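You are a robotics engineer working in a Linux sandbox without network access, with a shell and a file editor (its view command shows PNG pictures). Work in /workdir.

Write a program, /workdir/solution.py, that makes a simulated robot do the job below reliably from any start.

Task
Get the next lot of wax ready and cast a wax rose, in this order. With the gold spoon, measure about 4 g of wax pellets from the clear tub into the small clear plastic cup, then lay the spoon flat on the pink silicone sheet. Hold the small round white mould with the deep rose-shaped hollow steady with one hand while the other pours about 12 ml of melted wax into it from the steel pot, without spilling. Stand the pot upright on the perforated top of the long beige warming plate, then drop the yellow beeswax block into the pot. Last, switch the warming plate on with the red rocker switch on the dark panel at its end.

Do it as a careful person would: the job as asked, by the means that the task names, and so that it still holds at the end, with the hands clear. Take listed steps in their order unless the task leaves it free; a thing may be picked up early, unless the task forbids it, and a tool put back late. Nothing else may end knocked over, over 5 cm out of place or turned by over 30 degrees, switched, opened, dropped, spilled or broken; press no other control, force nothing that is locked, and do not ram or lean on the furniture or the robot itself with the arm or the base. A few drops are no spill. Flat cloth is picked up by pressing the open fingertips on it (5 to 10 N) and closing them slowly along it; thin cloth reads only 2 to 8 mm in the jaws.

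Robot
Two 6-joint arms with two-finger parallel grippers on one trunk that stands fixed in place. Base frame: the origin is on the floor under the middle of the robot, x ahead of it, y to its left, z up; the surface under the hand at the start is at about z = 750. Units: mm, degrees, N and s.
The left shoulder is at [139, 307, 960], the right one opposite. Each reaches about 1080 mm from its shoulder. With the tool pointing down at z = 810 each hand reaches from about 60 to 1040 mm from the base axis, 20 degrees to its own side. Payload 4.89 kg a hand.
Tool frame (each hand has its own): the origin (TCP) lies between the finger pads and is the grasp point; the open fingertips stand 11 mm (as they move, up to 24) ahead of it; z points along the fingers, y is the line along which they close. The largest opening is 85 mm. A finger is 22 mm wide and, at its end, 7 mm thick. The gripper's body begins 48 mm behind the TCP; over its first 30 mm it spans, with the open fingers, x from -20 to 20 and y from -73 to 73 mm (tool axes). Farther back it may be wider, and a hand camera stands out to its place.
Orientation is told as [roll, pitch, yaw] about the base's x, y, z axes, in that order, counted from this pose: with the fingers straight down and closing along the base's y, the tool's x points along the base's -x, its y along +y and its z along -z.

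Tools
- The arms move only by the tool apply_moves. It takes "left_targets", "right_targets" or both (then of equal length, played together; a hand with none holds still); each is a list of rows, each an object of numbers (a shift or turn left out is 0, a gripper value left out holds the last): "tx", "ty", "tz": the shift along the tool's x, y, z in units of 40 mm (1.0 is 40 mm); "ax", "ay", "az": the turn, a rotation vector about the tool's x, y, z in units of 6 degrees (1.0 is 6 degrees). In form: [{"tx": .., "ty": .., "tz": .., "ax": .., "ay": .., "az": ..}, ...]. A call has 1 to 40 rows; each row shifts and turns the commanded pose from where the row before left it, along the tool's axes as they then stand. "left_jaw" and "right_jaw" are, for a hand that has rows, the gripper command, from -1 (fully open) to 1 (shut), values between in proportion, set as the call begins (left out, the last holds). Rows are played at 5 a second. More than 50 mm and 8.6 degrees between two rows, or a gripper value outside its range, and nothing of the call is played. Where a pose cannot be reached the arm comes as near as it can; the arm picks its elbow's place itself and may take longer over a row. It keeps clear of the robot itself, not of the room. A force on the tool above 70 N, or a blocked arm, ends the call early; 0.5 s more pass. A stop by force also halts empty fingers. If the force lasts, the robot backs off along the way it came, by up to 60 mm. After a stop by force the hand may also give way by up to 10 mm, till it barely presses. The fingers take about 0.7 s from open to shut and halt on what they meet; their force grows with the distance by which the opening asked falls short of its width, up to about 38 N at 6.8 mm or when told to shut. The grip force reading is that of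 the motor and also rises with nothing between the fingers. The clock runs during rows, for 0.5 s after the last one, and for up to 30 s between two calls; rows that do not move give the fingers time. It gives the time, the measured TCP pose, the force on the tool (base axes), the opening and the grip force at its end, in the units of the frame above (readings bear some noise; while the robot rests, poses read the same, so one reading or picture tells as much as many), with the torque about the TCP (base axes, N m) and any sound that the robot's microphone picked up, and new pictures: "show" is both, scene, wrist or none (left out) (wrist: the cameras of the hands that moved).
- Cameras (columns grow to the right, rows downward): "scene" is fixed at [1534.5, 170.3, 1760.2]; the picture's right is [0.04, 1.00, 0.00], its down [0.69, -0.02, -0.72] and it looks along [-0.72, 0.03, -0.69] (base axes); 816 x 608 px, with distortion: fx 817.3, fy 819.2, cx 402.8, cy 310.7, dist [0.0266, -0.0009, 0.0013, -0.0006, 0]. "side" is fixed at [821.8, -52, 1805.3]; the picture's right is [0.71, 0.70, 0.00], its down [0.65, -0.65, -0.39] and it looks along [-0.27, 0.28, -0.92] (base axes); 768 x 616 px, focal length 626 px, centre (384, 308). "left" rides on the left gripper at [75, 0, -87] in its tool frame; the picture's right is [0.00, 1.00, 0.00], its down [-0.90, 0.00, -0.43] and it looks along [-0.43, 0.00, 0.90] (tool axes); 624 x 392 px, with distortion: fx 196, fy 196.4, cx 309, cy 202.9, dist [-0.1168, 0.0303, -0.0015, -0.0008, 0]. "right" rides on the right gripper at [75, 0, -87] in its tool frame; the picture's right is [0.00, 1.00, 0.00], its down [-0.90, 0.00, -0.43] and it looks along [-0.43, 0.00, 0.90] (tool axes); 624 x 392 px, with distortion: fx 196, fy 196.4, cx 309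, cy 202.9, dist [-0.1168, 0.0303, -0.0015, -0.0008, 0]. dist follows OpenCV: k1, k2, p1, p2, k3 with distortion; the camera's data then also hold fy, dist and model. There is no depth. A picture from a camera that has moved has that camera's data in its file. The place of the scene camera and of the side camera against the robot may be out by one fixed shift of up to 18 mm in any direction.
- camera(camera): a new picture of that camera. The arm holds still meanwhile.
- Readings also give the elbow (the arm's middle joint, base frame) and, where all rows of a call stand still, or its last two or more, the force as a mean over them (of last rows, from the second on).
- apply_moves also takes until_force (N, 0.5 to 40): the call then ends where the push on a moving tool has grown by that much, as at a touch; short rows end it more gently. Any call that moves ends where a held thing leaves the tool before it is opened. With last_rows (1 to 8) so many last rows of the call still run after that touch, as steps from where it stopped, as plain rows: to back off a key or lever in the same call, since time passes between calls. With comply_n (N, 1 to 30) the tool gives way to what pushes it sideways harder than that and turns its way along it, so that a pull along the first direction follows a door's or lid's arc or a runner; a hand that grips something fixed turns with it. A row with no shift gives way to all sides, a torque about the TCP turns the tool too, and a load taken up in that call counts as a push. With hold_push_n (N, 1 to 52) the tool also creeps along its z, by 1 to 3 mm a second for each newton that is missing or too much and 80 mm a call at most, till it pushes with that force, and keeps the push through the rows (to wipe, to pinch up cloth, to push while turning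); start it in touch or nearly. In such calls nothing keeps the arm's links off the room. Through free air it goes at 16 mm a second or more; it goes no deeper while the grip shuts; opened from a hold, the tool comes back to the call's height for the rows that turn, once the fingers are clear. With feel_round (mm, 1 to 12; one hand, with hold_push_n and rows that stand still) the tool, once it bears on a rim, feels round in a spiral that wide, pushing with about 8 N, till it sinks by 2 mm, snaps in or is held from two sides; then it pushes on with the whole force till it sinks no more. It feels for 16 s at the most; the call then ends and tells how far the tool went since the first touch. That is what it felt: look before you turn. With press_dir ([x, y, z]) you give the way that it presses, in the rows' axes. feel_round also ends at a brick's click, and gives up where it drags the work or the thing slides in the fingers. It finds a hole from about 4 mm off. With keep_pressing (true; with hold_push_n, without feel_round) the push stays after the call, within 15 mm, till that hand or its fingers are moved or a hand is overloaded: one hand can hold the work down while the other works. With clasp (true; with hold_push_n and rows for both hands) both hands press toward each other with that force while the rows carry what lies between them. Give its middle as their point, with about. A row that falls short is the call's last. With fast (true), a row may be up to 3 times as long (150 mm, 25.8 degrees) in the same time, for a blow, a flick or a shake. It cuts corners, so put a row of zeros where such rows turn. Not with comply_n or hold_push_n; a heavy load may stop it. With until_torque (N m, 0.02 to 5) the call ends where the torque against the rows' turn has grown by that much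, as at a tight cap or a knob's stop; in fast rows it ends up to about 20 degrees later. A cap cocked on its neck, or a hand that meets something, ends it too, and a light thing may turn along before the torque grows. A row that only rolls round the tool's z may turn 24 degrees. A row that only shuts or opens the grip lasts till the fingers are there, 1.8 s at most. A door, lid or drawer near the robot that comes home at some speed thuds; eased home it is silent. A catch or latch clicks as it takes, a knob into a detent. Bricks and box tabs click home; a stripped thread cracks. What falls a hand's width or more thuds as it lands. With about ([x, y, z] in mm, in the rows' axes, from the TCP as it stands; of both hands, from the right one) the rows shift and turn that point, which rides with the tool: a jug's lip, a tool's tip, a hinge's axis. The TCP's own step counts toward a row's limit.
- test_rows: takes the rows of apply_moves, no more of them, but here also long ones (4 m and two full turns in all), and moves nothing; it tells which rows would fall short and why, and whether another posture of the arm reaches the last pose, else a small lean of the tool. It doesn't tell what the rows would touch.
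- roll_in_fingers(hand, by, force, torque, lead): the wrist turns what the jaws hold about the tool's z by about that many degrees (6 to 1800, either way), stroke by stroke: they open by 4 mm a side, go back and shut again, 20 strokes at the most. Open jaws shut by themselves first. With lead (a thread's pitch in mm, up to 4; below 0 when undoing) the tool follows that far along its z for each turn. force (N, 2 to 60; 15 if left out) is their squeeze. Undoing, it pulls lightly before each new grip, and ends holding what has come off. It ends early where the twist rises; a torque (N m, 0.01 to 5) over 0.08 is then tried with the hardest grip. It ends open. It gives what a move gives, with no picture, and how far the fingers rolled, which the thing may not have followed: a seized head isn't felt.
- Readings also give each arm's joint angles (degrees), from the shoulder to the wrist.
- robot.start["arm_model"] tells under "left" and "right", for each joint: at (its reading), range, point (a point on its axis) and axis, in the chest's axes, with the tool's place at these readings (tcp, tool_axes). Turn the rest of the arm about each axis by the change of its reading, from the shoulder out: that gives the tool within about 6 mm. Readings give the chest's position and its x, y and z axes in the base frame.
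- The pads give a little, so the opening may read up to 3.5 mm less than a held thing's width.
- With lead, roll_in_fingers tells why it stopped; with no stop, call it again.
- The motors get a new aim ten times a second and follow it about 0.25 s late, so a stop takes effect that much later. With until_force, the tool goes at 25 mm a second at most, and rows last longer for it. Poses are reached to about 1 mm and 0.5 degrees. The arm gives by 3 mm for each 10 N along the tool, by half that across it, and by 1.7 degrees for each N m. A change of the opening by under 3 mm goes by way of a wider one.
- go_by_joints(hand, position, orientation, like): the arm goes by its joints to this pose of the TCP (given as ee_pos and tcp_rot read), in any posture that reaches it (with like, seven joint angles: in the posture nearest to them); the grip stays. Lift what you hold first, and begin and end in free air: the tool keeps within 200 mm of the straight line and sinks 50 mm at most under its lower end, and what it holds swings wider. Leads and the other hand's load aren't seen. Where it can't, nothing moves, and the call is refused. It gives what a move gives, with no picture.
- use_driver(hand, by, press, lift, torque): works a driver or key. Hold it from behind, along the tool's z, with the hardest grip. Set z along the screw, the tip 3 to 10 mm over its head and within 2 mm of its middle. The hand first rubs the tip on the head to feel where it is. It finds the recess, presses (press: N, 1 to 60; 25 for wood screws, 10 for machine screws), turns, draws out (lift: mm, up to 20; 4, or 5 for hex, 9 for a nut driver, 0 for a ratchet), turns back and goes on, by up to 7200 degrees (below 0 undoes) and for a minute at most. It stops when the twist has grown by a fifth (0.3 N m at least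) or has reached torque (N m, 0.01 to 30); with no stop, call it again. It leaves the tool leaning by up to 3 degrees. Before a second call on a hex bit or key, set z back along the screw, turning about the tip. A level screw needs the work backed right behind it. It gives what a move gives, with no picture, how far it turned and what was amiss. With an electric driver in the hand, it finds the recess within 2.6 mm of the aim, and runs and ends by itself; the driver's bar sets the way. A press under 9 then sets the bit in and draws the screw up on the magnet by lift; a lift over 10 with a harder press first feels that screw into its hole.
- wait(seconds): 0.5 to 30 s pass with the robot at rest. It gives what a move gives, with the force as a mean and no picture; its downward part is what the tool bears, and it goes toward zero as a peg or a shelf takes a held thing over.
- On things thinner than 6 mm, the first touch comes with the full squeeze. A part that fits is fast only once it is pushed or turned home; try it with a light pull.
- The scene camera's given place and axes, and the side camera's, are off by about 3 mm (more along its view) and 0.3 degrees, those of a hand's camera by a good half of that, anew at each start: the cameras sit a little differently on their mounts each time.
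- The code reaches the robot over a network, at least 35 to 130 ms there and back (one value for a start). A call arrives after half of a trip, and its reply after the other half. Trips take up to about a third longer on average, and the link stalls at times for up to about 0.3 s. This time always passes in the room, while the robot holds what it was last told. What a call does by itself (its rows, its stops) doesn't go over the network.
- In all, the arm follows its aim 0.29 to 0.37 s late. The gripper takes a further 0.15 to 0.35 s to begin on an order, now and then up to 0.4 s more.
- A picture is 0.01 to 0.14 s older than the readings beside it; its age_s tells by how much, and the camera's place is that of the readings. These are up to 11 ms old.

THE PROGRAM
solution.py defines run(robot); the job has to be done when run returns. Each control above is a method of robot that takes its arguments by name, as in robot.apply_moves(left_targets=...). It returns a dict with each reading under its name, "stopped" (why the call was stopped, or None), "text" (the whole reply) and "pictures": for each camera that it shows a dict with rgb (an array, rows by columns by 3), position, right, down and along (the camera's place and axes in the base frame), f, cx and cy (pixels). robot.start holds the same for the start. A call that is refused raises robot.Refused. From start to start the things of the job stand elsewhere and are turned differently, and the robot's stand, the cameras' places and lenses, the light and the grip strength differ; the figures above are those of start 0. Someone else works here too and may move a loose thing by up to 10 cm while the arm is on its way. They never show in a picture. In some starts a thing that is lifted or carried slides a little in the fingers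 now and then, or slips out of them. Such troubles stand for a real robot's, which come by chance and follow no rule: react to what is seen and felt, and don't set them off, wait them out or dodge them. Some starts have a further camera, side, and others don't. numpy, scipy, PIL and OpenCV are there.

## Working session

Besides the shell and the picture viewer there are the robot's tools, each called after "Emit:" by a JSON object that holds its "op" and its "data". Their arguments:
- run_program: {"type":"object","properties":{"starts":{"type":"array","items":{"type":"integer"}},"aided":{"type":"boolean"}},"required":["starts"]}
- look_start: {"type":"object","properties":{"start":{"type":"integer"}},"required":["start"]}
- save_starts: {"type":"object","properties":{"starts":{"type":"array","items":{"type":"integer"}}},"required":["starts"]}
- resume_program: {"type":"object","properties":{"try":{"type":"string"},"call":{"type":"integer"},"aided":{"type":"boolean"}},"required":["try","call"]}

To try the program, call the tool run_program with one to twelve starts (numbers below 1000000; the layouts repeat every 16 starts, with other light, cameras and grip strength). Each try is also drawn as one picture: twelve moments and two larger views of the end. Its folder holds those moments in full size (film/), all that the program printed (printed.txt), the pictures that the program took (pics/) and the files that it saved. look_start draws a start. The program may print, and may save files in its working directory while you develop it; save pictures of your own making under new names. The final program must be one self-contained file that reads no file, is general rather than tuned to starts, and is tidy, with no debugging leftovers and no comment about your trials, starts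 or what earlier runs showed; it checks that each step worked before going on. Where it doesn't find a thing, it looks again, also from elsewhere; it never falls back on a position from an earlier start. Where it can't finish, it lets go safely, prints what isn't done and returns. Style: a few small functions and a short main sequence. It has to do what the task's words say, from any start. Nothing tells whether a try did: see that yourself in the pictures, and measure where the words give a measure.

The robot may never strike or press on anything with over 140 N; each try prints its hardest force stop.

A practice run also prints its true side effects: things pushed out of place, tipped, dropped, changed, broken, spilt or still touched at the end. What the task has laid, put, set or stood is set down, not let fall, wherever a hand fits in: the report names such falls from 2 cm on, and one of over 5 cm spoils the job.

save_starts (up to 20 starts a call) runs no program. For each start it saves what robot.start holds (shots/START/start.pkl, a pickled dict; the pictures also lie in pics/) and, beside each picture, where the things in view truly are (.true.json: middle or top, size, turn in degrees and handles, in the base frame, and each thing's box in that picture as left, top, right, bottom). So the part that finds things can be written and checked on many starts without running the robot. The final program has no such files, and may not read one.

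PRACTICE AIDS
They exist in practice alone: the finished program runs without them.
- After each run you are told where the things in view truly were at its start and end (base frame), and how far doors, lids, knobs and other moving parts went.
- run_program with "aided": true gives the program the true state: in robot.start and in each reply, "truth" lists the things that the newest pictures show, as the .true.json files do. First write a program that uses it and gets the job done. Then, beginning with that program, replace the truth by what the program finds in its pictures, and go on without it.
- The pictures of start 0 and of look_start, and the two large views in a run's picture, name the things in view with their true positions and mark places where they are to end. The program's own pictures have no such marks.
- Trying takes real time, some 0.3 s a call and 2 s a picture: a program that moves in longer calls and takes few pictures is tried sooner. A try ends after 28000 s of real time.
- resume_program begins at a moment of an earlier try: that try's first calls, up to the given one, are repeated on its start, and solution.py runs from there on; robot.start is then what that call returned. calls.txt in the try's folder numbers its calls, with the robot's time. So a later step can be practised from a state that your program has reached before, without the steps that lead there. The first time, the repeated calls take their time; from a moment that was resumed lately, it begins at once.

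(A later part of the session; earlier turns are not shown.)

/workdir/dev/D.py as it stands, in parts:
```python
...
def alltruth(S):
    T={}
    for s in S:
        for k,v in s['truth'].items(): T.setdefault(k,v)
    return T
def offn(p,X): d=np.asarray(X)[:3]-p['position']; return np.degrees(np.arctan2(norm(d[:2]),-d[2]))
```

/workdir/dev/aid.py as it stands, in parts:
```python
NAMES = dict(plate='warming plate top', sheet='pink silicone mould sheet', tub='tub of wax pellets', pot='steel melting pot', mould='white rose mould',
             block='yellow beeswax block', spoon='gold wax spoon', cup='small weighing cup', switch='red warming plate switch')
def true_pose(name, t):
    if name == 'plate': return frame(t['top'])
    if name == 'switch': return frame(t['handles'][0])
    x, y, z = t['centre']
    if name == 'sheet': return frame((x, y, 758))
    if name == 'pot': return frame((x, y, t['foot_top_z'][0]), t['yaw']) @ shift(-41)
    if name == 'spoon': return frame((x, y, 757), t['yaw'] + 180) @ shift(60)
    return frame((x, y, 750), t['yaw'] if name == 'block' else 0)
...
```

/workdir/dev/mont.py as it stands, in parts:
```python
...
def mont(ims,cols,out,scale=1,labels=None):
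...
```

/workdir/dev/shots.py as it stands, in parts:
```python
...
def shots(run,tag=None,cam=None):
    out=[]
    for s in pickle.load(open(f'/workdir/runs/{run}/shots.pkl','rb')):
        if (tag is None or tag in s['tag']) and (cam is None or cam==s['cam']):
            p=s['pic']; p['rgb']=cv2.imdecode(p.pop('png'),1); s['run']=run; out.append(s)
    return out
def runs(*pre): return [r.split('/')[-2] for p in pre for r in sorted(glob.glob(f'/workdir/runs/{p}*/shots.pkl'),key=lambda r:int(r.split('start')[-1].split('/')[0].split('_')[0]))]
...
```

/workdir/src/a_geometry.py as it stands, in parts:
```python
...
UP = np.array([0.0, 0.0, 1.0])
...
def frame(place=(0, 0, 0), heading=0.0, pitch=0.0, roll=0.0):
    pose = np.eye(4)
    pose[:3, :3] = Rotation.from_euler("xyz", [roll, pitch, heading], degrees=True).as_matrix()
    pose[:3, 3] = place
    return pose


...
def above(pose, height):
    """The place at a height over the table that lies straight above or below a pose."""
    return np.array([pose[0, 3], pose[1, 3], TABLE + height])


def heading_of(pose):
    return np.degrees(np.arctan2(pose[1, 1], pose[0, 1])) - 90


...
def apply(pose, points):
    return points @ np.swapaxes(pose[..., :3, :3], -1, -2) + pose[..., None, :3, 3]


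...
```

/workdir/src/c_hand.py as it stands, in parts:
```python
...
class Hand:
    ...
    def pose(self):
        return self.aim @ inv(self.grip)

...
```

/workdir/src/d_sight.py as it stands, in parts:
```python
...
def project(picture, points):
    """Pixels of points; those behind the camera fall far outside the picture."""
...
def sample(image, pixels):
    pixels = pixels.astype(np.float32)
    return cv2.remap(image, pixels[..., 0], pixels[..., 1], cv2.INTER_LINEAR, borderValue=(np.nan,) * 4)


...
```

View /tmp/a.png

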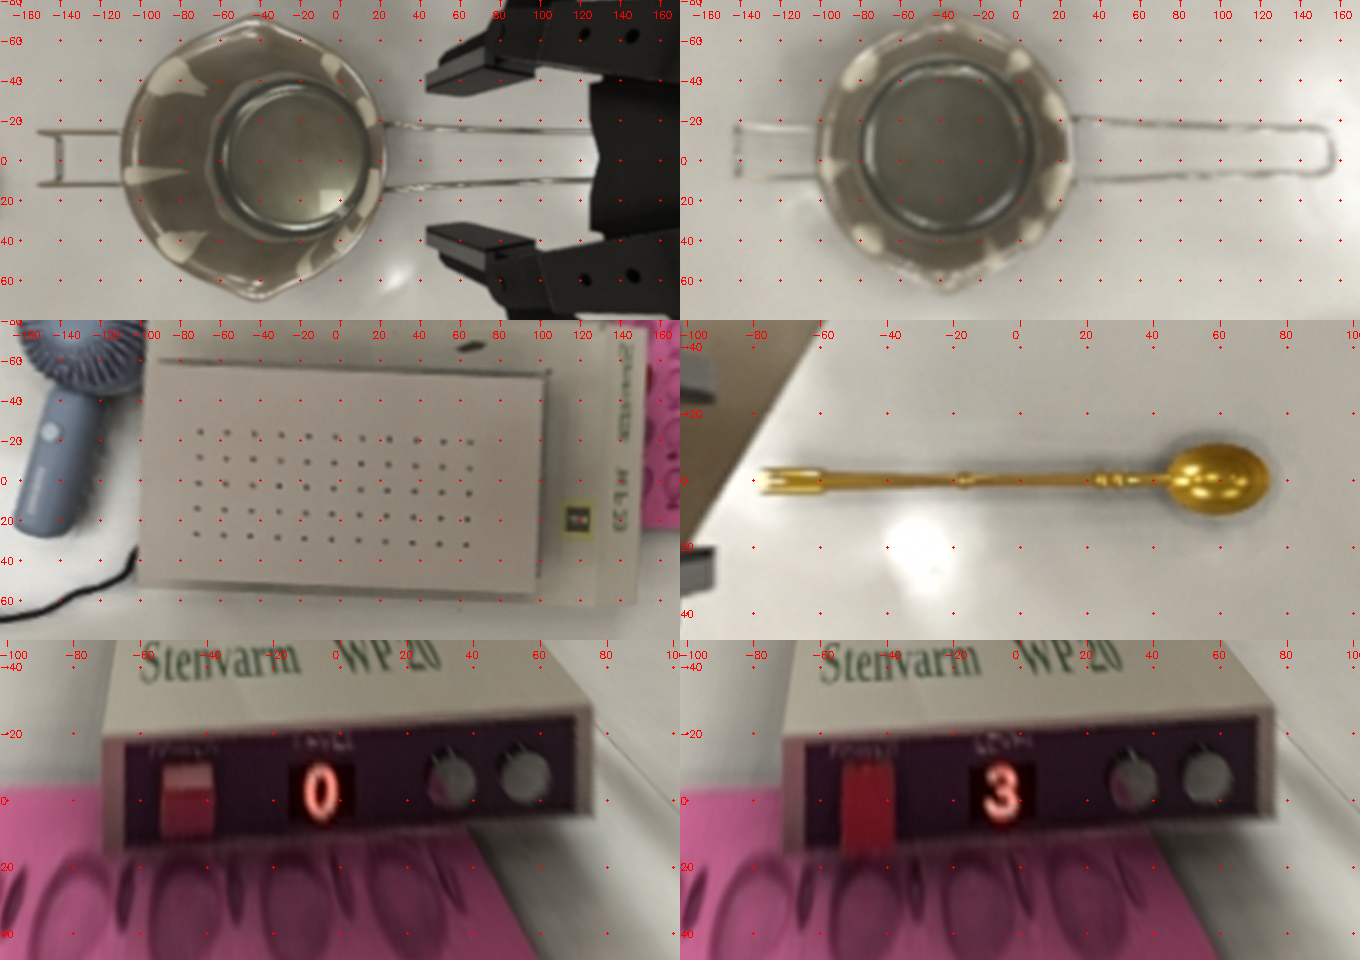

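```bash
cd /workdir; grep -h switch_on runs/010_start{0,1}/log.txt | cut -c1-330; cat > src/e_find.py <<'E'

# ---------------------------------------------------------------- finding things
# A thing is a few flat shapes, each at its own height and each standing out in some quality of the picture.
# A shape gives the distance to its edge, negative inside.

def blur(image, sigma):
    return cv2.GaussianBlur(image, (0, 0), sigma)


def quality(picture, name):
    red, green, blue = cv2.split(np.log(blur(picture["rgb"].astype(np.float32), 0.6) + 12))
    light = (red + green + blue) / 3
    if name == "rough":
        return np.log(blur(abs(light - blur(light, 1.2)), 1.2) + 0.004)
    return {"light": light, "dark": -light, "yellow": green - blue, "pink": red + blue - 2 * green,
            "red": red - np.maximum(green, blue)}[name]


def disc(radius, lobes=0.0):
    return lambda x, y: np.hypot(x, y) - radius - lobes * np.cos(5 * np.arctan2(y, x))


def hoop(radius, half_width):
    return lambda x, y: abs(np.hypot(x, y) - radius) - half_width


def box(half_x, half_y):
    return lambda x, y: np.maximum(abs(x) - half_x, abs(y) - half_y)


def spoon_shape(x, y):
    return np.minimum(10.5 * (np.hypot(x / 1.48, y) / 10.5 - 1), box(62, np.where(x < -118, 4, 2.2))(x + 75, y))


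def rim_shape(x, y):
    return np.hypot(x, y) - np.maximum(67.2, 74 - 0.35 * abs(x))


def wires_shape(x, y):
    return box(55, 3)(x - 132, abs(y) - np.interp(x, (70, 190), (16, 11)))


def holes_shape(x, y):
    return disc(2)(x - 13 * np.clip(np.round(x / 13), -2, 2), y - 13.5 * np.clip(np.round(y / 13.5), -5, 5))


# name: (how far it extends, its headings, [(shape, height, quality, contrast)])
LOOKS = {"plate": (80, range(-12, 13, 3), [(holes_shape, 0, "dark", 0.03)]),
         "sheet": (145, range(-45, 46, 5), [(box(108, 79), 0, "pink", 0.1)]),
         "tub": (56, [0], [(hoop(50, 2.2), 70, "light", 0.02), (disc(41), 27, "dark", 0.05)]),
         "pot": (195, range(0, 360, 5), [(rim_shape, 61.5, "dark", 0.05), (wires_shape, 68, "rough", 0.1)]),
         "mould": (36, range(0, 72, 12), [(disc(24.5, 2), 36, "dark", 0.06), (disc(33, 1.2), 34, "light", 0.03)]),
         "block": (32, range(0, 180, 10), [(box(22.5, 15), 16, "yellow", 0.15)]),
         "spoon": (142, range(0, 360, 3), [(spoon_shape, -2, "yellow", 0.15)]),
         "cup": (30, [0], [(disc(26), 45, "dark", 0.006)])}


def plan_points(half, scale):
    steps = scale * np.arange(-int(half / scale), int(half / scale) + 1)
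    return np.stack(np.meshgrid(steps, steps, 0), -1)[:, :, 0]


def inflow(picture, image, points, contrast):
    """How much the edges of an image, laid out on a level grid of points, close round each of them."""
    plan = blur(sample(image, project(picture, points)), 0.7)
    down, across = np.nan_to_num(np.gradient(plan))
    size = np.sqrt(down ** 2 + across ** 2 + contrast ** 2)
    return -(np.gradient(down / size, axis=0) + np.gradient(across / size, axis=1))


def match(picture, name, centre, half, scale, headings, allowed=None):
    """The share of a thing's edges that the picture shows at its best pose near a centre, and that pose."""
    extent, _, layers = LOOKS[name]
    stencil, points = plan_points(extent, scale), plan_points(scale * (int(half / scale) + int(extent / scale) + 0.5), scale) + centre
    places = plan_points(half, scale) + centre
    flows = [inflow(picture, quality(picture, kind), points + height * UP, contrast) for _, height, kind, contrast in layers]
    scores = np.zeros((len(headings), *places.shape[:2]))
    for score, heading in zip(scores, headings):
        x, y, _ = np.moveaxis(apply(frame(heading=-heading), stencil), -1, 0)
        for flow, (shape, *_) in zip(flows, layers):
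            inside = np.clip(0.5 - shape(x, y) / scale, 0, 1).astype(np.float32)
            score += cv2.matchTemplate(flow, inside, cv2.TM_CCORR) / np.hypot(*np.gradient(inside)).sum() / len(layers)
    if allowed:
        scores *= allowed(places)
    turn, row, column = np.unravel_index(scores.argmax(), scores.shape)
    return scores.max(), frame(places[row, column], headings[turn])
E
cat > /tmp/ev.py <<'E'
import sys,time; sys.path.insert(0,'/workdir')
from dev.D import *
name=sys.argv[1]; verbose=len(sys.argv)>2
VIEW=dict(plate=[],sheet=['lay_spoon/approach'],tub=['scoop/approach'],pot=['take_pot/pick_up','drop_block/approach'],mould=['hold_mould/locate'],block=['drop_block/pick_up'],spoon=['measure_pellets/pick_up'],cup=['tip_into_cup/approach'])[name]
for r in runs('010','011'):
    S=shots(r); T=alltruth(S); out=''
    for s in S:
        if not ('survey' in s['tag'] or any(v in s['tag'] for v in VIEW)): continue
        P=tp(s,name)
        if P is None: P=true_pose(name,T[NAMES[name]])
        p=s['pic']; h=p['position'][2]-P[2,3]-LOOKS[name][2][0][1]
        o=offn(p,P[:3,3])
        if o>38: continue
        c=np.array([*p['position'][:2],P[2,3]]); hs=LOOKS[name][1]; t=time.time()
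        zone=lambda X:(X[...,0]>280)&(X[...,0]<(900 if name in('plate','sheet') or P[2,3]>800 else 700))&(X[...,1]<660)
        sc,Q=match(p,name,c,h*.9,h/170,hs,zone); t=time.time()-t
        d=(hs[1]-hs[0]) if len(hs)>1 else 0
        s2,Q=match(p,name,Q[:3,3],6,h/300,heading_of(Q)+np.linspace(-d,d,9 if d else 1))
        f,F=match(p,name,c,h*.9,h/170,hs,lambda X:zone(X)&(norm(X[...,:2]-P[:2,3],axis=-1)>20))
        e=inv(P)@Q; near=min(NAMES,key=lambda n:norm(true_pose(n,T[NAMES[n]])[:2,3]-F[:2,3]) if NAMES[n] in T else 1e9)
        out+=' | %s%2.0f° %.2f/%.2f f%.2f%s e%.0f,%.0f'%('' if 'survey' in s['tag'] else '*',o,sc,s2,f,near[:2],e[0,3],e[1,3])+(',%.0f'%((heading_of(e)+180)%360-180) if d and name!='mould' else '')
    print(r[-7:].split('t')[-1],out,'%.2fs'%t)
E
for n in plate tub pot; do echo $n; python3 /tmp/ev.py $n; done
```

```text
179 468.7 switch_on/approach/travel l 14 [837.6, 492.6, 819.7] [-0.1, 45.0, 89.7] F [-0.2, 0.0, 0.3] w 49.4 0.1 
180 469.6 switch_on/approach/locate/look l 1 [837.6, 492.7, 819.9] [-0.1, 45.0, 89.7] F [-0.5, 0.3, -0.3] w 49.4 0.0 
181 471.5 switch_on l 6 [838.4, 455.4, 794.7] [-0.1, 45.0, 89.7] F [0.4, -0.6, -0.6] w 0.0 30.6 
182 475.3 switch_on l 16 [837.6, 438.3, 796.5] [-0.1, 45.0, 89.7] F [-0.4, 1.6, -0.1] w 0.0 30.4 ['heard: click', "stopped in row 16 (left hand): the force on the tool changed by as much as was asked; the commanded pose now lies on the row's line, as far along as the tool got"]
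183 476.9 switch_on l 5 [837.1, 491.3, 820.4] [-0.1, 45.0, 90.2] F [0.2, -0.5, 0.6] w 0.0 30.7 
184 479.0 switch_on l 4 [837.1, 491.2, 820.3] [-0.1, 45.0, 90.2] F [1.0, -0.1, 0.2] w 49.6 0.1 
185 479.9 switch_on/look l 1 [837.1, 491.2, 820.3] [-0.1, 45.0, 90.2] F [-0.3, 0.1, 0.3] w 49.6 0.0 
186 484.8 switch_on/park/travel l 21 [480.3, 419.4, 1076.9] [0.0, -0.2, 0.1] F [-0.5, -0.1, 0.4] w 49.6 0.0 
181 485.1 switch_on/approach/travel l 13 [835.1, 489.3, 819.6] [0.1, 45.0, 89.9] F [0.7, -0.1, 0.8] w 49.9 0.1 
182 486.0 switch_on/approach/locate/look l 1 [835.0, 489.5, 819.8] [0.1, 45.0, 89.9] F [-0.3, 0.1, 0.0] w 49.9 0.0 
183 487.9 switch_on l 6 [835.0, 453.8, 794.3] [0.1, 45.0, 89.8] F [0.6, -0.4, -1.0] w 0.0 17.7 
184 491.9 switch_on l 16 [836.4, 438.7, 795.2] [0.1, 45.0, 89.8] F [0.5, 2.3, 1.2] w 0.0 17.6 ['heard: click', "stopped in row 16 (left hand): the force on the tool changed by as much as was asked; the commanded pose now lies on the row's line, as far along as the tool got"]
185 493.6 switch_on l 5 [835.5, 491.7, 820.2] [0.1, 45.0, 90.4] F [0.7, 0.4, -0.7] w 0.0 18.1 
186 495.7 switch_on l 4 [835.5, 491.8, 820.3] [0.1, 45.0, 90.4] F [0.6, 0.1, 0.0] w 50.3 0.1 
187 496.6 switch_on/look l 1 [835.5, 491.8, 820.3] [0.1, 45.0, 90.4] F [-0.9, 0.0, 0.2] w 50.3 0.0 
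188 501.5 switch_on/park/travel l 21 [476.4, 417.7, 1078.8] [0.0, -0.2, 0.4] F [0.2, -0.3, -0.6] w 50.3 0.0 
plate
0  | 17° 0.74/0.82 f0.64pl e-6,-5,2 0.08s
1  | 17° 0.74/0.83 f0.61pl e-4,-4,2 0.06s
2  | 19° 0.69/0.82 f0.63pl e-4,-4,2 0.06s
3  |  8° 0.73/0.79 f0.65pl e-7,-16,2 0.06s
9  | 18° 0.69/0.76 f0.59pl e-8,-2,2 0.06s
14  | 19° 0.69/0.79 f0.60pl e-4,-3,2 0.05s
4  | 17° 0.70/0.78 f0.63pl e-6,8,2 0.06s
5  | 17° 0.72/0.82 f0.58pl e-7,-4,2 0.06s
6  |  8° 0.75/0.83 f0.63pl e-9,-4,2 0.06s
7  |  8° 0.80/0.88 f0.65pl e-8,-5,2 0.06s
8  | 18° 0.73/0.85 f0.70pl e-6,-7,2 0.06s
10  | 19° 0.79/0.87 f0.69pl e-8,-2,2 0.06s
11  |  8° 0.71/0.81 f0.67pl e-9,-6,2 0.06s
12  | 17° 0.78/0.85 f0.65pl e-7,-5,2 0.06s
13  | 16° 0.62/0.66 f0.54pl e-7,9,2 0.07s
15  | 17° 0.76/0.86 f0.62pl e-7,-3,2 0.07s
17  | 17° 0.75/0.89 f0.64pl e-7,-4,2 0.06s
18  | 19° 0.76/0.84 f0.62pl e-7,-4,2 0.06s
tub
0  |  9° 0.43/0.45 f0.22tu e1,-2 | 37° 0.40/0.42 f0.25tu e0,-1 | * 3° 0.26/0.22 f0.15tu e2,2 | * 4° 0.24/0.20 f0.17tu e-4,1 | * 4° 0.26/0.21 f0.17tu e-4,1 | * 4° 0.24/0.21 f0.17tu e-0,4 0.08s
1  | 20° 0.42/0.39 f0.22tu e3,1 | 34° 0.12/0.12 f0.12tu e15,-14 | * 4° 0.27/0.22 f0.16tu e-2,1 | * 4° 0.23/0.17 f0.16tu e-4,1 | * 4° 0.22/0.17 f0.16tu e-0,1 | * 4° 0.25/0.22 f0.16tu e4,2 0.06s
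2  | 13° 0.58/0.64 f0.18tu e2,-1 | 21° 0.36/0.40 f0.19pl e2,-2 | 37° 0.15/0.12 f0.15pl e226,-312 | * 4° 0.26/0.20 f0.15tu e4,0 | * 4° 0.25/0.19 f0.16tu e4,1 | * 4° 0.28/0.22 f0.15tu e5,2 | * 4° 0.26/0.21 f0.12tu e4,2 0.06s
3  | 11° 0.39/0.39 f0.21tu e-1,-2 | * 4° 0.21/0.16 f0.16tu e-6,-4 | * 4° 0.21/0.16 f0.15tu e-5,6 | * 4° 0.23/0.19 f0.15tu e-2,7 | * 4° 0.22/0.18 f0.16tu e-2,7 0.06s
9  | 24° 0.26/0.23 f0.24bl e8,13 | 29° 0.22/0.24 f0.18tu e-1,2 | * 4° 0.22/0.19 f0.13tu e1,-1 | * 4° 0.23/0.20 f0.17tu e0,-1 | * 4° 0.23/0.17 f0.14tu e-1,9 | * 3° 0.24/0.19 f0.14tu e-2,7 0.07s
14  |  7° 0.51/0.55 f0.23tu e2,1 | 27° 0.28/0.27 f0.27mo e2,8 | 37° 0.15/0.12 f0.15sh e205,177 | * 3° 0.26/0.21 f0.19tu e-9,4 | * 4° 0.21/0.17 f0.19tu e-1,1 | * 4° 0.25/0.23 f0.18tu e-0,1 | * 3° 0.23/0.19 f0.18tu e0,4 0.06s
4  |  9° 0.41/0.42 f0.22tu e0,-1 | 35° 0.34/0.32 f0.25po e1,1 0.04s
5  | 26° 0.36/0.38 f0.26tu e-1,-0 | 18° 0.50/0.52 f0.24po e-1,-0 | 28° 0.11/0.09 f0.11sp e77,312 0.04s
6  | 18° 0.60/0.60 f0.19tu e-3,-1 0.05s
7  | 23° 0.39/0.38 f0.24tu e-3,-2 | 38° 0.11/0.09 f0.11tu e12,-14 0.04s
8  | 28° 0.27/0.25 f0.26tu e16,-2 | 37° 0.30/0.30 f0.25tu e1,-2 | 22° 0.27/0.31 f0.18tu e1,-4 0.04s
10  |  5° 0.40/0.48 f0.23tu e-3,0 | 34° 0.32/0.26 f0.25po e-3,0 0.04s
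11  | 26° 0.29/0.30 f0.20tu e-4,-3 | 22° 0.34/0.32 f0.27po e-3,-3 | 25° 0.10/0.08 f0.10tu e23,-1 0.04s
12  | 10° 0.47/0.49 f0.20tu e-1,-2 | 34° 0.28/0.25 f0.27tu e-1,-3 | 36° 0.11/0.08 f0.11tu e103,120 0.04s
13  | 10° 0.45/0.41 f0.21tu e-2,1 | 32° 0.30/0.25 f0.30tu e-3,31 | 35° 0.11/0.10 f0.11tu e107,141 0.05s
15  | 31° 0.28/0.28 f0.28tu e-2,3 | 16° 0.59/0.61 f0.26tu e-3,1 | 29° 0.10/0.07 f0.10sp e69,359 0.04s
17  | 20° 0.42/0.40 f0.19tu e-1,-1 | 34° 0.12/0.10 f0.12tu e15,-10 0.03s
18  | 13° 0.42/0.38 f0.21pl e-1,0 | 21° 0.29/0.24 f0.24tu e0,5 | 37° 0.13/0.10 f0.13sw e196,-2 0.05s
pot
0  |  7° 0.59/0.56 f0.49po e-3,-7,2 | 30° 0.55/0.51 f0.52po e-7,-1,-0 | 34° 0.63/0.57 f0.63po e-18,-1,-0 | *21° 0.60/0.56 f0.44po e-2,-2,-0 | * 7° 0.31/0.28 f0.31pl e-6,2,175 2.57s
1  |  3° 0.61/0.56 f0.56po e-11,-5,-0 | 30° 0.54/0.48 f0.53po e14,-1,-1 | 33° 0.67/0.60 f0.67po e-18,1,-0 | *20° 0.56/0.53 f0.44po e-3,-2,-0 | * 6° 0.33/0.29 f0.33pl e-63,-27,-136 4.05s
2  | 18° 0.60/0.55 f0.51po e12,-2,2 | 17° 0.63/0.59 f0.54po e-9,-3,2 | *21° 0.58/0.54 f0.46po e-10,-4,2 | * 6° 0.50/0.44 f0.38pl e4,2,-0 3.33s
3  | 15° 0.60/0.55 f0.52po e-12,-2,-0 | 35° 0.53/0.50 f0.52po e16,-6,2 | 32° 0.64/0.58 f0.62po e-15,-9,2 | *21° 0.53/0.50 f0.43po e-10,-1,-0 3.30s
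9  | 34° 0.55/0.54 f0.52po e7,3,-1 | 22° 0.56/0.52 f0.52po e4,14,-5 | *21° 0.50/0.45 f0.40po e4,1,0 2.86s
14  | 18° 0.61/0.55 f0.59po e-11,-0,1 | 14° 0.61/0.56 f0.46po e-11,-1,1 | *21° 0.45/0.42 f0.44po e-14,1,-0 | * 7° 0.33/0.28 f0.32pl e-9,-6,171 3.45s
4  | 17° 0.58/0.55 f0.51po e6,-9,3 | 36° 0.50/0.46 f0.50po e7,-9,3 | 32° 0.62/0.55 f0.59po e-15,-6,2 | *21° 0.53/0.51 f0.44po e-10,-0,-0 2.88s
5  |  7° 0.62/0.56 f0.60po e-15,-2,-0 | 29° 0.59/0.54 f0.48po e-10,-1,-0 | 34° 0.61/0.56 f0.61po e-20,-1,-0 | *21° 0.66/0.58 f0.45po e-5,1,-0 3.38s
6  | 13° 0.63/0.58 f0.52po e11,4,-1 | 32° 0.57/0.48 f0.52po e10,14,-5 | 35° 0.58/0.54 f0.52po e1,-10,5 | *21° 0.65/0.61 f0.45po e2,1,0 3.92s
7  | 14° 0.54/0.51 f0.48po e11,-0,1 | 38° 0.54/0.46 f0.54po e5,21,-8 | 25° 0.62/0.58 f0.48po e7,-7,3 | *21° 0.52/0.48 f0.40po e-15,1,-0 4.51s
8  | 14° 0.59/0.54 f0.57po e-13,-7,1 | 31° 0.59/0.55 f0.50po e-11,-4,-0 | 36° 0.58/0.54 f0.56po e-17,-3,1 | *20° 0.61/0.56 f0.46po e-11,1,-0 3.35s
10  | 11° 0.53/0.51 f0.49po e-11,5,-2 | 33° 0.55/0.49 f0.55po e-16,7,-3 | 32° 0.53/0.51 f0.48po e-8,7,-2 | *22° 0.52/0.55 f0.42po e0,-1,-0 4.35s
11  |  7° 0.53/0.48 f0.45po e-12,-2,1 | 32° 0.54/0.54 f0.54po e-2,15,-6 | 31° 0.56/0.54 f0.49po e11,-7,4 | *21° 0.48/0.43 f0.38po e-9,-4,2 3.50s
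12  |  3° 0.68/0.61 f0.56po e-9,-1,-0 | 31° 0.56/0.49 f0.49po e-16,-1,1 | 32° 0.61/0.54 f0.58po e-12,10,-4 | *22° 0.67/0.59 f0.48po e3,-2,1 3.70s
13  |  3° 0.66/0.60 f0.54po e-8,4,-1 | 27° 0.50/0.47 f0.48po e-12,-5,2 | 35° 0.57/0.49 f0.57po e-15,14,-6 | *21° 0.55/0.50 f0.47po e-1,-0,0 3.40s
15  |  5° 0.59/0.55 f0.52po e-12,-7,2 | 29° 0.55/0.51 f0.48po e10,-5,2 | 35° 0.60/0.56 f0.60po e-24,13,-5 | *21° 0.58/0.53 f0.49po e-8,-3,1 3.28s
17  |  3° 0.65/0.60 f0.62po e-15,-4,-0 | 30° 0.63/0.59 f0.52po e-10,-4,-0 | 33° 0.66/0.60 f0.65po e-18,-1,-0 | *21° 0.58/0.54 f0.47po e-11,1,-0 2.86s
18  | 18° 0.58/0.53 f0.51po e13,-4,2 | 17° 0.59/0.55 f0.51po e-8,-5,2 | *21° 0.57/0.52 f0.42po e-7,-3,2 4.02s
```

```bash
cd /workdir; python3 - <<'E'
import re
s=open('src/e_find.py').read()
a=s.index('def inflow'); 
s=s[:a]+'''def inflow(picture, kind, points, contrast):
    """How much the sharp edges of a picture, laid out on a level grid of points, close round each of them."""
    pitch = norm(points[0, 1] - points[0, 0]) * picture["f"] / (picture["position"][2] - points[0, 0, 2])
    plan = sample(blur(quality(picture, kind), 0.6 * pitch), project(picture, points))
    slopes = np.nan_to_num(np.gradient(plan))
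    down, across = (slope - blur(slope, 2.5) for slope in slopes)
    size = np.sqrt(down ** 2 + across ** 2 + contrast ** 2)
    return -(np.gradient(down / size, axis=0) + np.gradient(across / size, axis=1))


def match(picture, name, centre, half, scale, headings, allowed=None):
    """The share of a thing's edges that the picture shows at its best pose near a centre, and that pose."""
    extent, _, layers = LOOKS[name]
    stencil, points = plan_points(extent, scale), plan_points(scale * (int(half / scale) + int(extent / scale) + 0.5), scale) + centre
    places = plan_points(half, scale) + centre
    flows = [inflow(picture, kind, points + height * UP, contrast) for _, height, kind, contrast in layers]
    scores = np.zeros((len(headings), *places.shape[:2]))
    for score, heading in zip(scores, headings):
        x, y, _ = np.moveaxis(apply(frame(heading=-heading), stencil), -1, 0)
        for flow, (shape, *_) in zip(flows, layers):
            inside = np.clip(0.5 - shape(x, y) / scale, 0, 1).astype(np.float32)
            score += cv2.matchTemplate(flow, inside, cv2.TM_CCORR) / np.hypot(*np.gradient(inside)).sum() / len(layers)
    if allowed:
        scores *= allowed(places)
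    turn, row, column = np.unravel_index(scores.argmax(), scores.shape)
    return scores.max(), frame(places[row, column], headings[turn])
'''
a=s.index('LOOKS = '); b=s.index('def plan_points')
s=s[:a]+'''LOOKS = {"plate": (80, range(-12, 13, 3), [(holes_shape, 0, "dark", 0.02)]),
         "sheet": (145, range(-45, 46, 3), [(box(108, 79), 0, "pink", 0.05)]),
         "tub": (56, [0], [(hoop(50, 2.2), 70, "light", 0.01), (disc(41), 27, "dark", 0.05)]),
         "pot": (195, range(0, 360, 4), [(rim_shape, 61.5, "dark", 0.02), (wires_shape, 68, "rough", 0.1)]),
         "mould": (36, range(0, 72, 12), [(disc(24.5, 2), 36, "dark", 0.04), (disc(33, 1.2), 34, "light", 0.02)]),
         "block": (32, range(0, 180, 10), [(box(22.5, 15), 16, "yellow", 0.08)]),
         "spoon": (142, range(0, 360, 3), [(spoon_shape, -2, "yellow", 0.08)]),
         "cup": (30, [0], [(disc(26), 45, "dark", 0.003)])}


'''+s[b:]
open('src/e_find.py','w').write(s)
s=open('/tmp/ev.py').read()
s=s.replace("h/170","max(h/170,LOOKS[name][0]/45)").replace("h/300","h/220").replace("for r in runs('010','011'):","if verbose: exec(sys.argv[2])\nfor r in runs('010','011'):").replace("o>38","o>32")
open('/tmp/ev.py','w').write(s)
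E
(python3 /tmp/ev.py pot > /tmp/o1 &) ; for n in tub cup; do echo $n; python3 /tmp/ev.py $n; done; sleep 45; cat /tmp/o1
```

```text
tub
0  |  9° 0.32/0.33 f0.13tu e0,-0 | * 3° 0.17/0.19 f0.13tu e1,2 | * 4° 0.16/0.08 f0.16tu e114,80 | * 4° 0.19/0.12 f0.15tu e0,2 | * 4° 0.15/0.10 f0.14tu e-4,-1 0.03s
1  | 20° 0.35/0.34 f0.12tu e3,1 | * 4° 0.17/0.15 f0.13tu e-0,1 | * 4° 0.15/0.08 f0.15tu e88,109 | * 4° 0.14/0.06 f0.14tu e88,108 | * 4° 0.15/0.14 f0.14tu e1,1 0.03s
2  | 13° 0.52/0.54 f0.14pl e1,-1 | 21° 0.30/0.32 f0.17mo e1,-3 | * 4° 0.21/0.14 f0.12tu e3,1 | * 4° 0.17/0.14 f0.12tu e-3,2 | * 4° 0.23/0.14 f0.13tu e4,2 | * 4° 0.24/0.15 f0.13tu e4,2 0.02s
3  | 11° 0.27/0.26 f0.16tu e-1,-2 | * 4° 0.14/0.11 f0.14tu e86,105 | * 4° 0.17/0.12 f0.13tu e-1,0 | * 4° 0.17/0.11 f0.12tu e-1,1 | * 4° 0.18/0.10 f0.13tu e-6,-2 0.03s
9  | 24° 0.17/0.21 f0.14bl e-4,1 | 29° 0.26/0.24 f0.11tu e-1,2 | * 4° 0.16/0.11 f0.14tu e-0,2 | * 4° 0.16/0.11 f0.13tu e0,-1 | * 4° 0.14/0.10 f0.14tu e0,2 | * 3° 0.15/0.08 f0.14tu e-6,3 0.02s
14  |  7° 0.48/0.46 f0.17tu e2,1 | 27° 0.19/0.18 f0.19bl e-137,-266 | * 3° 0.16/0.12 f0.12tu e-9,4 | * 4° 0.16/0.12 f0.16tu e-46,53 | * 4° 0.20/0.17 f0.15tu e-0,2 | * 3° 0.19/0.13 f0.16tu e0,4 0.02s
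4  |  9° 0.31/0.31 f0.14sp e1,-0 0.03s
5  | 26° 0.35/0.35 f0.15tu e-1,-0 | 18° 0.42/0.43 f0.17po e1,-1 | 28° 0.09/0.06 f0.09sh e130,197 0.04s
6  | 18° 0.52/0.50 f0.13tu e-3,-1 0.05s
7  | 23° 0.30/0.30 f0.17tu e-3,-2 0.05s
8  | 28° 0.20/0.19 f0.17tu e0,-4 | 22° 0.17/0.21 f0.12bl e0,-4 0.05s
10  |  5° 0.44/0.46 f0.19sh e-3,1 0.05s
11  | 26° 0.25/0.26 f0.13tu e-4,-3 | 22° 0.27/0.26 f0.20po e-2,-3 | 25° 0.08/0.09 f0.08tu e22,0 0.05s
12  | 10° 0.40/0.38 f0.14sp e-0,-1 0.07s
13  | 10° 0.31/0.29 f0.12tu e-1,1 0.08s
15  | 31° 0.24/0.23 f0.15tu e-2,2 | 16° 0.53/0.51 f0.18po e-3,1 | 29° 0.09/0.08 f0.09cu e86,-226 0.05s
17  | 20° 0.31/0.31 f0.13sp e-0,-1 0.04s
18  | 13° 0.26/0.24 f0.18sh e-1,-1 | 21° 0.18/0.15 f0.14pl e1,5 0.04s
cup
0  | 26° 0.80/0.70 f0.80bl e-41,132 | 17° 0.78/0.63 f0.78bl e-45,158 | * 4° 0.39/0.37 f0.38cu e2,0 | * 4° 0.40/0.35 f0.40cu e69,3 | * 4° 0.37/0.35 f0.37bl e81,108 | * 4° 0.38/0.37 f0.36cu e1,1 0.04s
1  | 10° 0.73/0.59 f0.73bl e105,-28 | * 4° 0.50/0.47 f0.37sp e1,1 | * 4° 0.50/0.48 f0.36sp e-0,1 | * 4° 0.50/0.47 f0.38cu e0,1 | * 4° 0.49/0.46 f0.46cu e1,2 0.03s
2  | 29° 0.54/0.45 f0.54po e-28,-422 | 16° 0.54/0.46 f0.54sp e98,361 | * 4° 0.47/0.44 f0.37cu e2,-1 | * 4° 0.46/0.40 f0.46bl e-34,113 | * 4° 0.46/0.41 f0.46bl e-34,113 | * 4° 0.46/0.39 f0.46bl e-33,113 0.03s
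3  | 31° 0.81/0.70 f0.81bl e-199,-95 | 20° 0.82/0.57 f0.82bl e-201,-67 | * 4° 0.41/0.35 f0.38po e-1,1 | * 4° 0.45/0.40 f0.45po e36,-113 | * 4° 0.47/0.45 f0.47cu e115,-47 | * 4° 0.41/0.37 f0.41po e46,-119 0.03s
9  | 28° 0.77/0.57 f0.77bl e-215,124 | 31° 0.39/0.33 f0.39sp e8,96 | * 4° 0.45/0.41 f0.34cu e1,3 | * 4° 0.48/0.45 f0.33cu e1,3 | * 4° 0.37/0.36 f0.34cu e1,3 | * 3° 0.39/0.36 f0.39cu e47,-116 0.03s
14  | 31° 0.79/0.69 f0.79bl e-199,-15 | 31° 0.68/0.52 f0.68bl e-203,15 | * 4° 0.50/0.47 f0.47cu e-1,3 | * 4° 0.43/0.38 f0.43cu e40,-32 | * 4° 0.43/0.39 f0.43cu e40,-32 | * 4° 0.47/0.44 f0.43cu e-1,4 0.03s
4  | 24° 0.74/0.72 f0.74bl e-262,-57 | 25° 0.48/0.43 f0.48po e34,-141 0.03s
5  | 30° 0.80/0.69 f0.80bl e-137,-88 | 10° 0.79/0.77 f0.79bl e-137,-66 0.03s
6  | 25° 0.76/0.64 f0.76bl e-126,78 | 31° 0.43/0.43 f0.43tu e15,440 0.02s
7  | 23° 0.64/0.56 f0.64bl e-258,0 | 29° 0.37/0.39 f0.37cu e58,-39 0.02s
8  | 20° 0.52/0.44 f0.52bl e85,-99 | 15° 0.54/0.52 f0.49bl e1,-0 0.03s
10  | 21° 0.69/0.54 f0.69sh e88,192 | 30° 0.57/0.40 f0.57bl e-264,-501 | 26° 0.61/0.41 f0.61sh e105,184 0.02s
11  | 30° 0.78/0.57 f0.78bl e-86,35 | 20° 0.81/0.69 f0.81bl e-88,57 0.02s
12  | 32° 0.48/0.52 f0.48sp e-236,280 | 21° 0.59/0.54 f0.59cu e81,87 | 24° 0.46/0.41 f0.46pl e67,-189 0.02s
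13  | 29° 0.68/0.47 f0.68bl e-119,29 | 20° 0.83/0.71 f0.83bl e-118,56 0.03s
15  | 27° 0.61/0.54 f0.61bl e-212,-8 | 20° 0.65/0.55 f0.65pl e123,238 0.03s
17  | 10° 0.79/0.59 f0.79bl e101,-28 0.03s
18  | 29° 0.61/0.62 f0.58mo e-2,6 | 16° 0.56/0.46 f0.56sp e96,368 0.02s
0  |  7° 0.55/0.39 f0.40po e-1,-7,2 | 30° 0.49/0.36 f0.43po e16,-0,0 | *21° 0.51/0.28 f0.51po e109,-53,-50 | * 7° 0.37/0.12 f0.37pl e15,93,85 0.24s
1  |  3° 0.52/0.36 f0.43po e-4,-12,3 | 30° 0.54/0.32 f0.48po e15,-1,-2 | *20° 0.43/0.14 f0.42po e10,5,-41 | * 6° 0.37/0.10 f0.36sw e-10,-5,85 0.24s
2  | 18° 0.52/0.41 f0.41po e11,-2,2 | 17° 0.56/0.48 f0.41po e-8,-3,2 | *21° 0.43/0.25 f0.40po e7,3,-1 | * 6° 0.45/0.25 f0.43sw e3,3,0 0.24s
3  | 15° 0.56/0.34 f0.45po e8,-11,4 | *21° 0.50/0.31 f0.43po e-10,-2,0 0.26s
9  | 22° 0.56/0.37 f0.48po e2,5,-1 | *21° 0.40/0.19 f0.40cu e176,-137,160 0.25s
14  | 18° 0.58/0.34 f0.55po e-14,-2,2 | 14° 0.54/0.41 f0.40po e-4,-5,3 | *21° 0.41/0.14 f0.41po e13,3,-38 | * 7° 0.42/0.11 f0.42pl e-92,18,164 0.28s
4  | 17° 0.58/0.36 f0.42po e7,-10,4 | *21° 0.53/0.56 f0.41po e-0,-1,0 0.36s
5  |  7° 0.53/0.44 f0.49po e-5,-9,3 | 29° 0.49/0.35 f0.40mo e8,-9,3 | *21° 0.57/0.40 f0.48po e-3,-0,1 0.26s
6  | 13° 0.59/0.41 f0.48po e11,4,-1 | *21° 0.50/0.47 f0.40po e2,1,0 0.36s
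7  | 14° 0.53/0.35 f0.47po e11,4,-1 | 25° 0.58/0.44 f0.43po e10,-4,2 | *21° 0.44/0.22 f0.36bl e3,2,-1 0.30s
8  | 14° 0.53/0.37 f0.47po e5,-14,4 | 31° 0.45/0.31 f0.41po e12,-6,1 | *20° 0.55/0.38 f0.51po e-4,0,0 0.25s
10  | 11° 0.51/0.36 f0.43po e6,9,-3 | 32° 0.48/0.35 f0.41po e10,7,-1 | *22° 0.42/0.23 f0.42po e98,37,49 0.40s
11  |  7° 0.45/0.43 f0.41mo e-0,1,-1 | 31° 0.52/0.38 f0.38po e7,-8,5 | *21° 0.45/0.18 f0.37po e9,-4,2 0.33s
12  |  3° 0.58/0.46 f0.46po e-10,-0,0 | 31° 0.47/0.31 f0.43mo e-16,-1,1 | *22° 0.58/0.40 f0.41po e-10,-1,0 0.39s
13  |  3° 0.51/0.46 f0.41po e-9,5,-2 | 27° 0.45/0.24 f0.40mo e9,-7,3 | *21° 0.48/0.44 f0.43po e1,-0,1 0.40s
15  |  5° 0.54/0.46 f0.40po e-11,-6,2 | 29° 0.54/0.28 f0.43po e5,-10,4 | *21° 0.55/0.32 f0.45po e-15,1,0 0.25s
17  |  3° 0.48/0.40 f0.42po e-15,-3,-1 | 30° 0.53/0.40 f0.41po e10,-2,-1 | *21° 0.52/0.39 f0.43po e-4,1,0 0.28s
18  | 18° 0.50/0.39 f0.46po e12,-4,2 | 17° 0.57/0.45 f0.44po e4,-0,0 | *21° 0.46/0.25 f0.36po e9,5,-1 0.38s
```

```bash
cd /workdir; python3 - <<'E'
import sys; sys.path.insert(0,'/workdir')
from dev.D import *
ims=[];L=[]
for name,z,tag,half in (('cup',795,'tip_into_cup/approach',40),('tub',820,'scoop/approach',66)):
  for k in (0,3) if name=='cup' else (1,):
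    A=[];B=[]
    for r in runs('010'):
        s=shots(r,tag)[k]; X=above(tp(s,name),z-750)
        im=cam.top(s['pic'],X,half,half,half/120); A.append(im)
        l=quality(s['pic'],'light'); d=l-blur(l,2)
        p=dict(s['pic'],rgb=np.dstack([np.clip(128+d*2500,0,255).astype(np.uint8)]*3)); B.append(cam.top(p,X,half,half,half/120))
    ims+=A+(B if k else [])
mont(ims,6,'/tmp/a.png',1.0)
E
```

```text
(no output)
```

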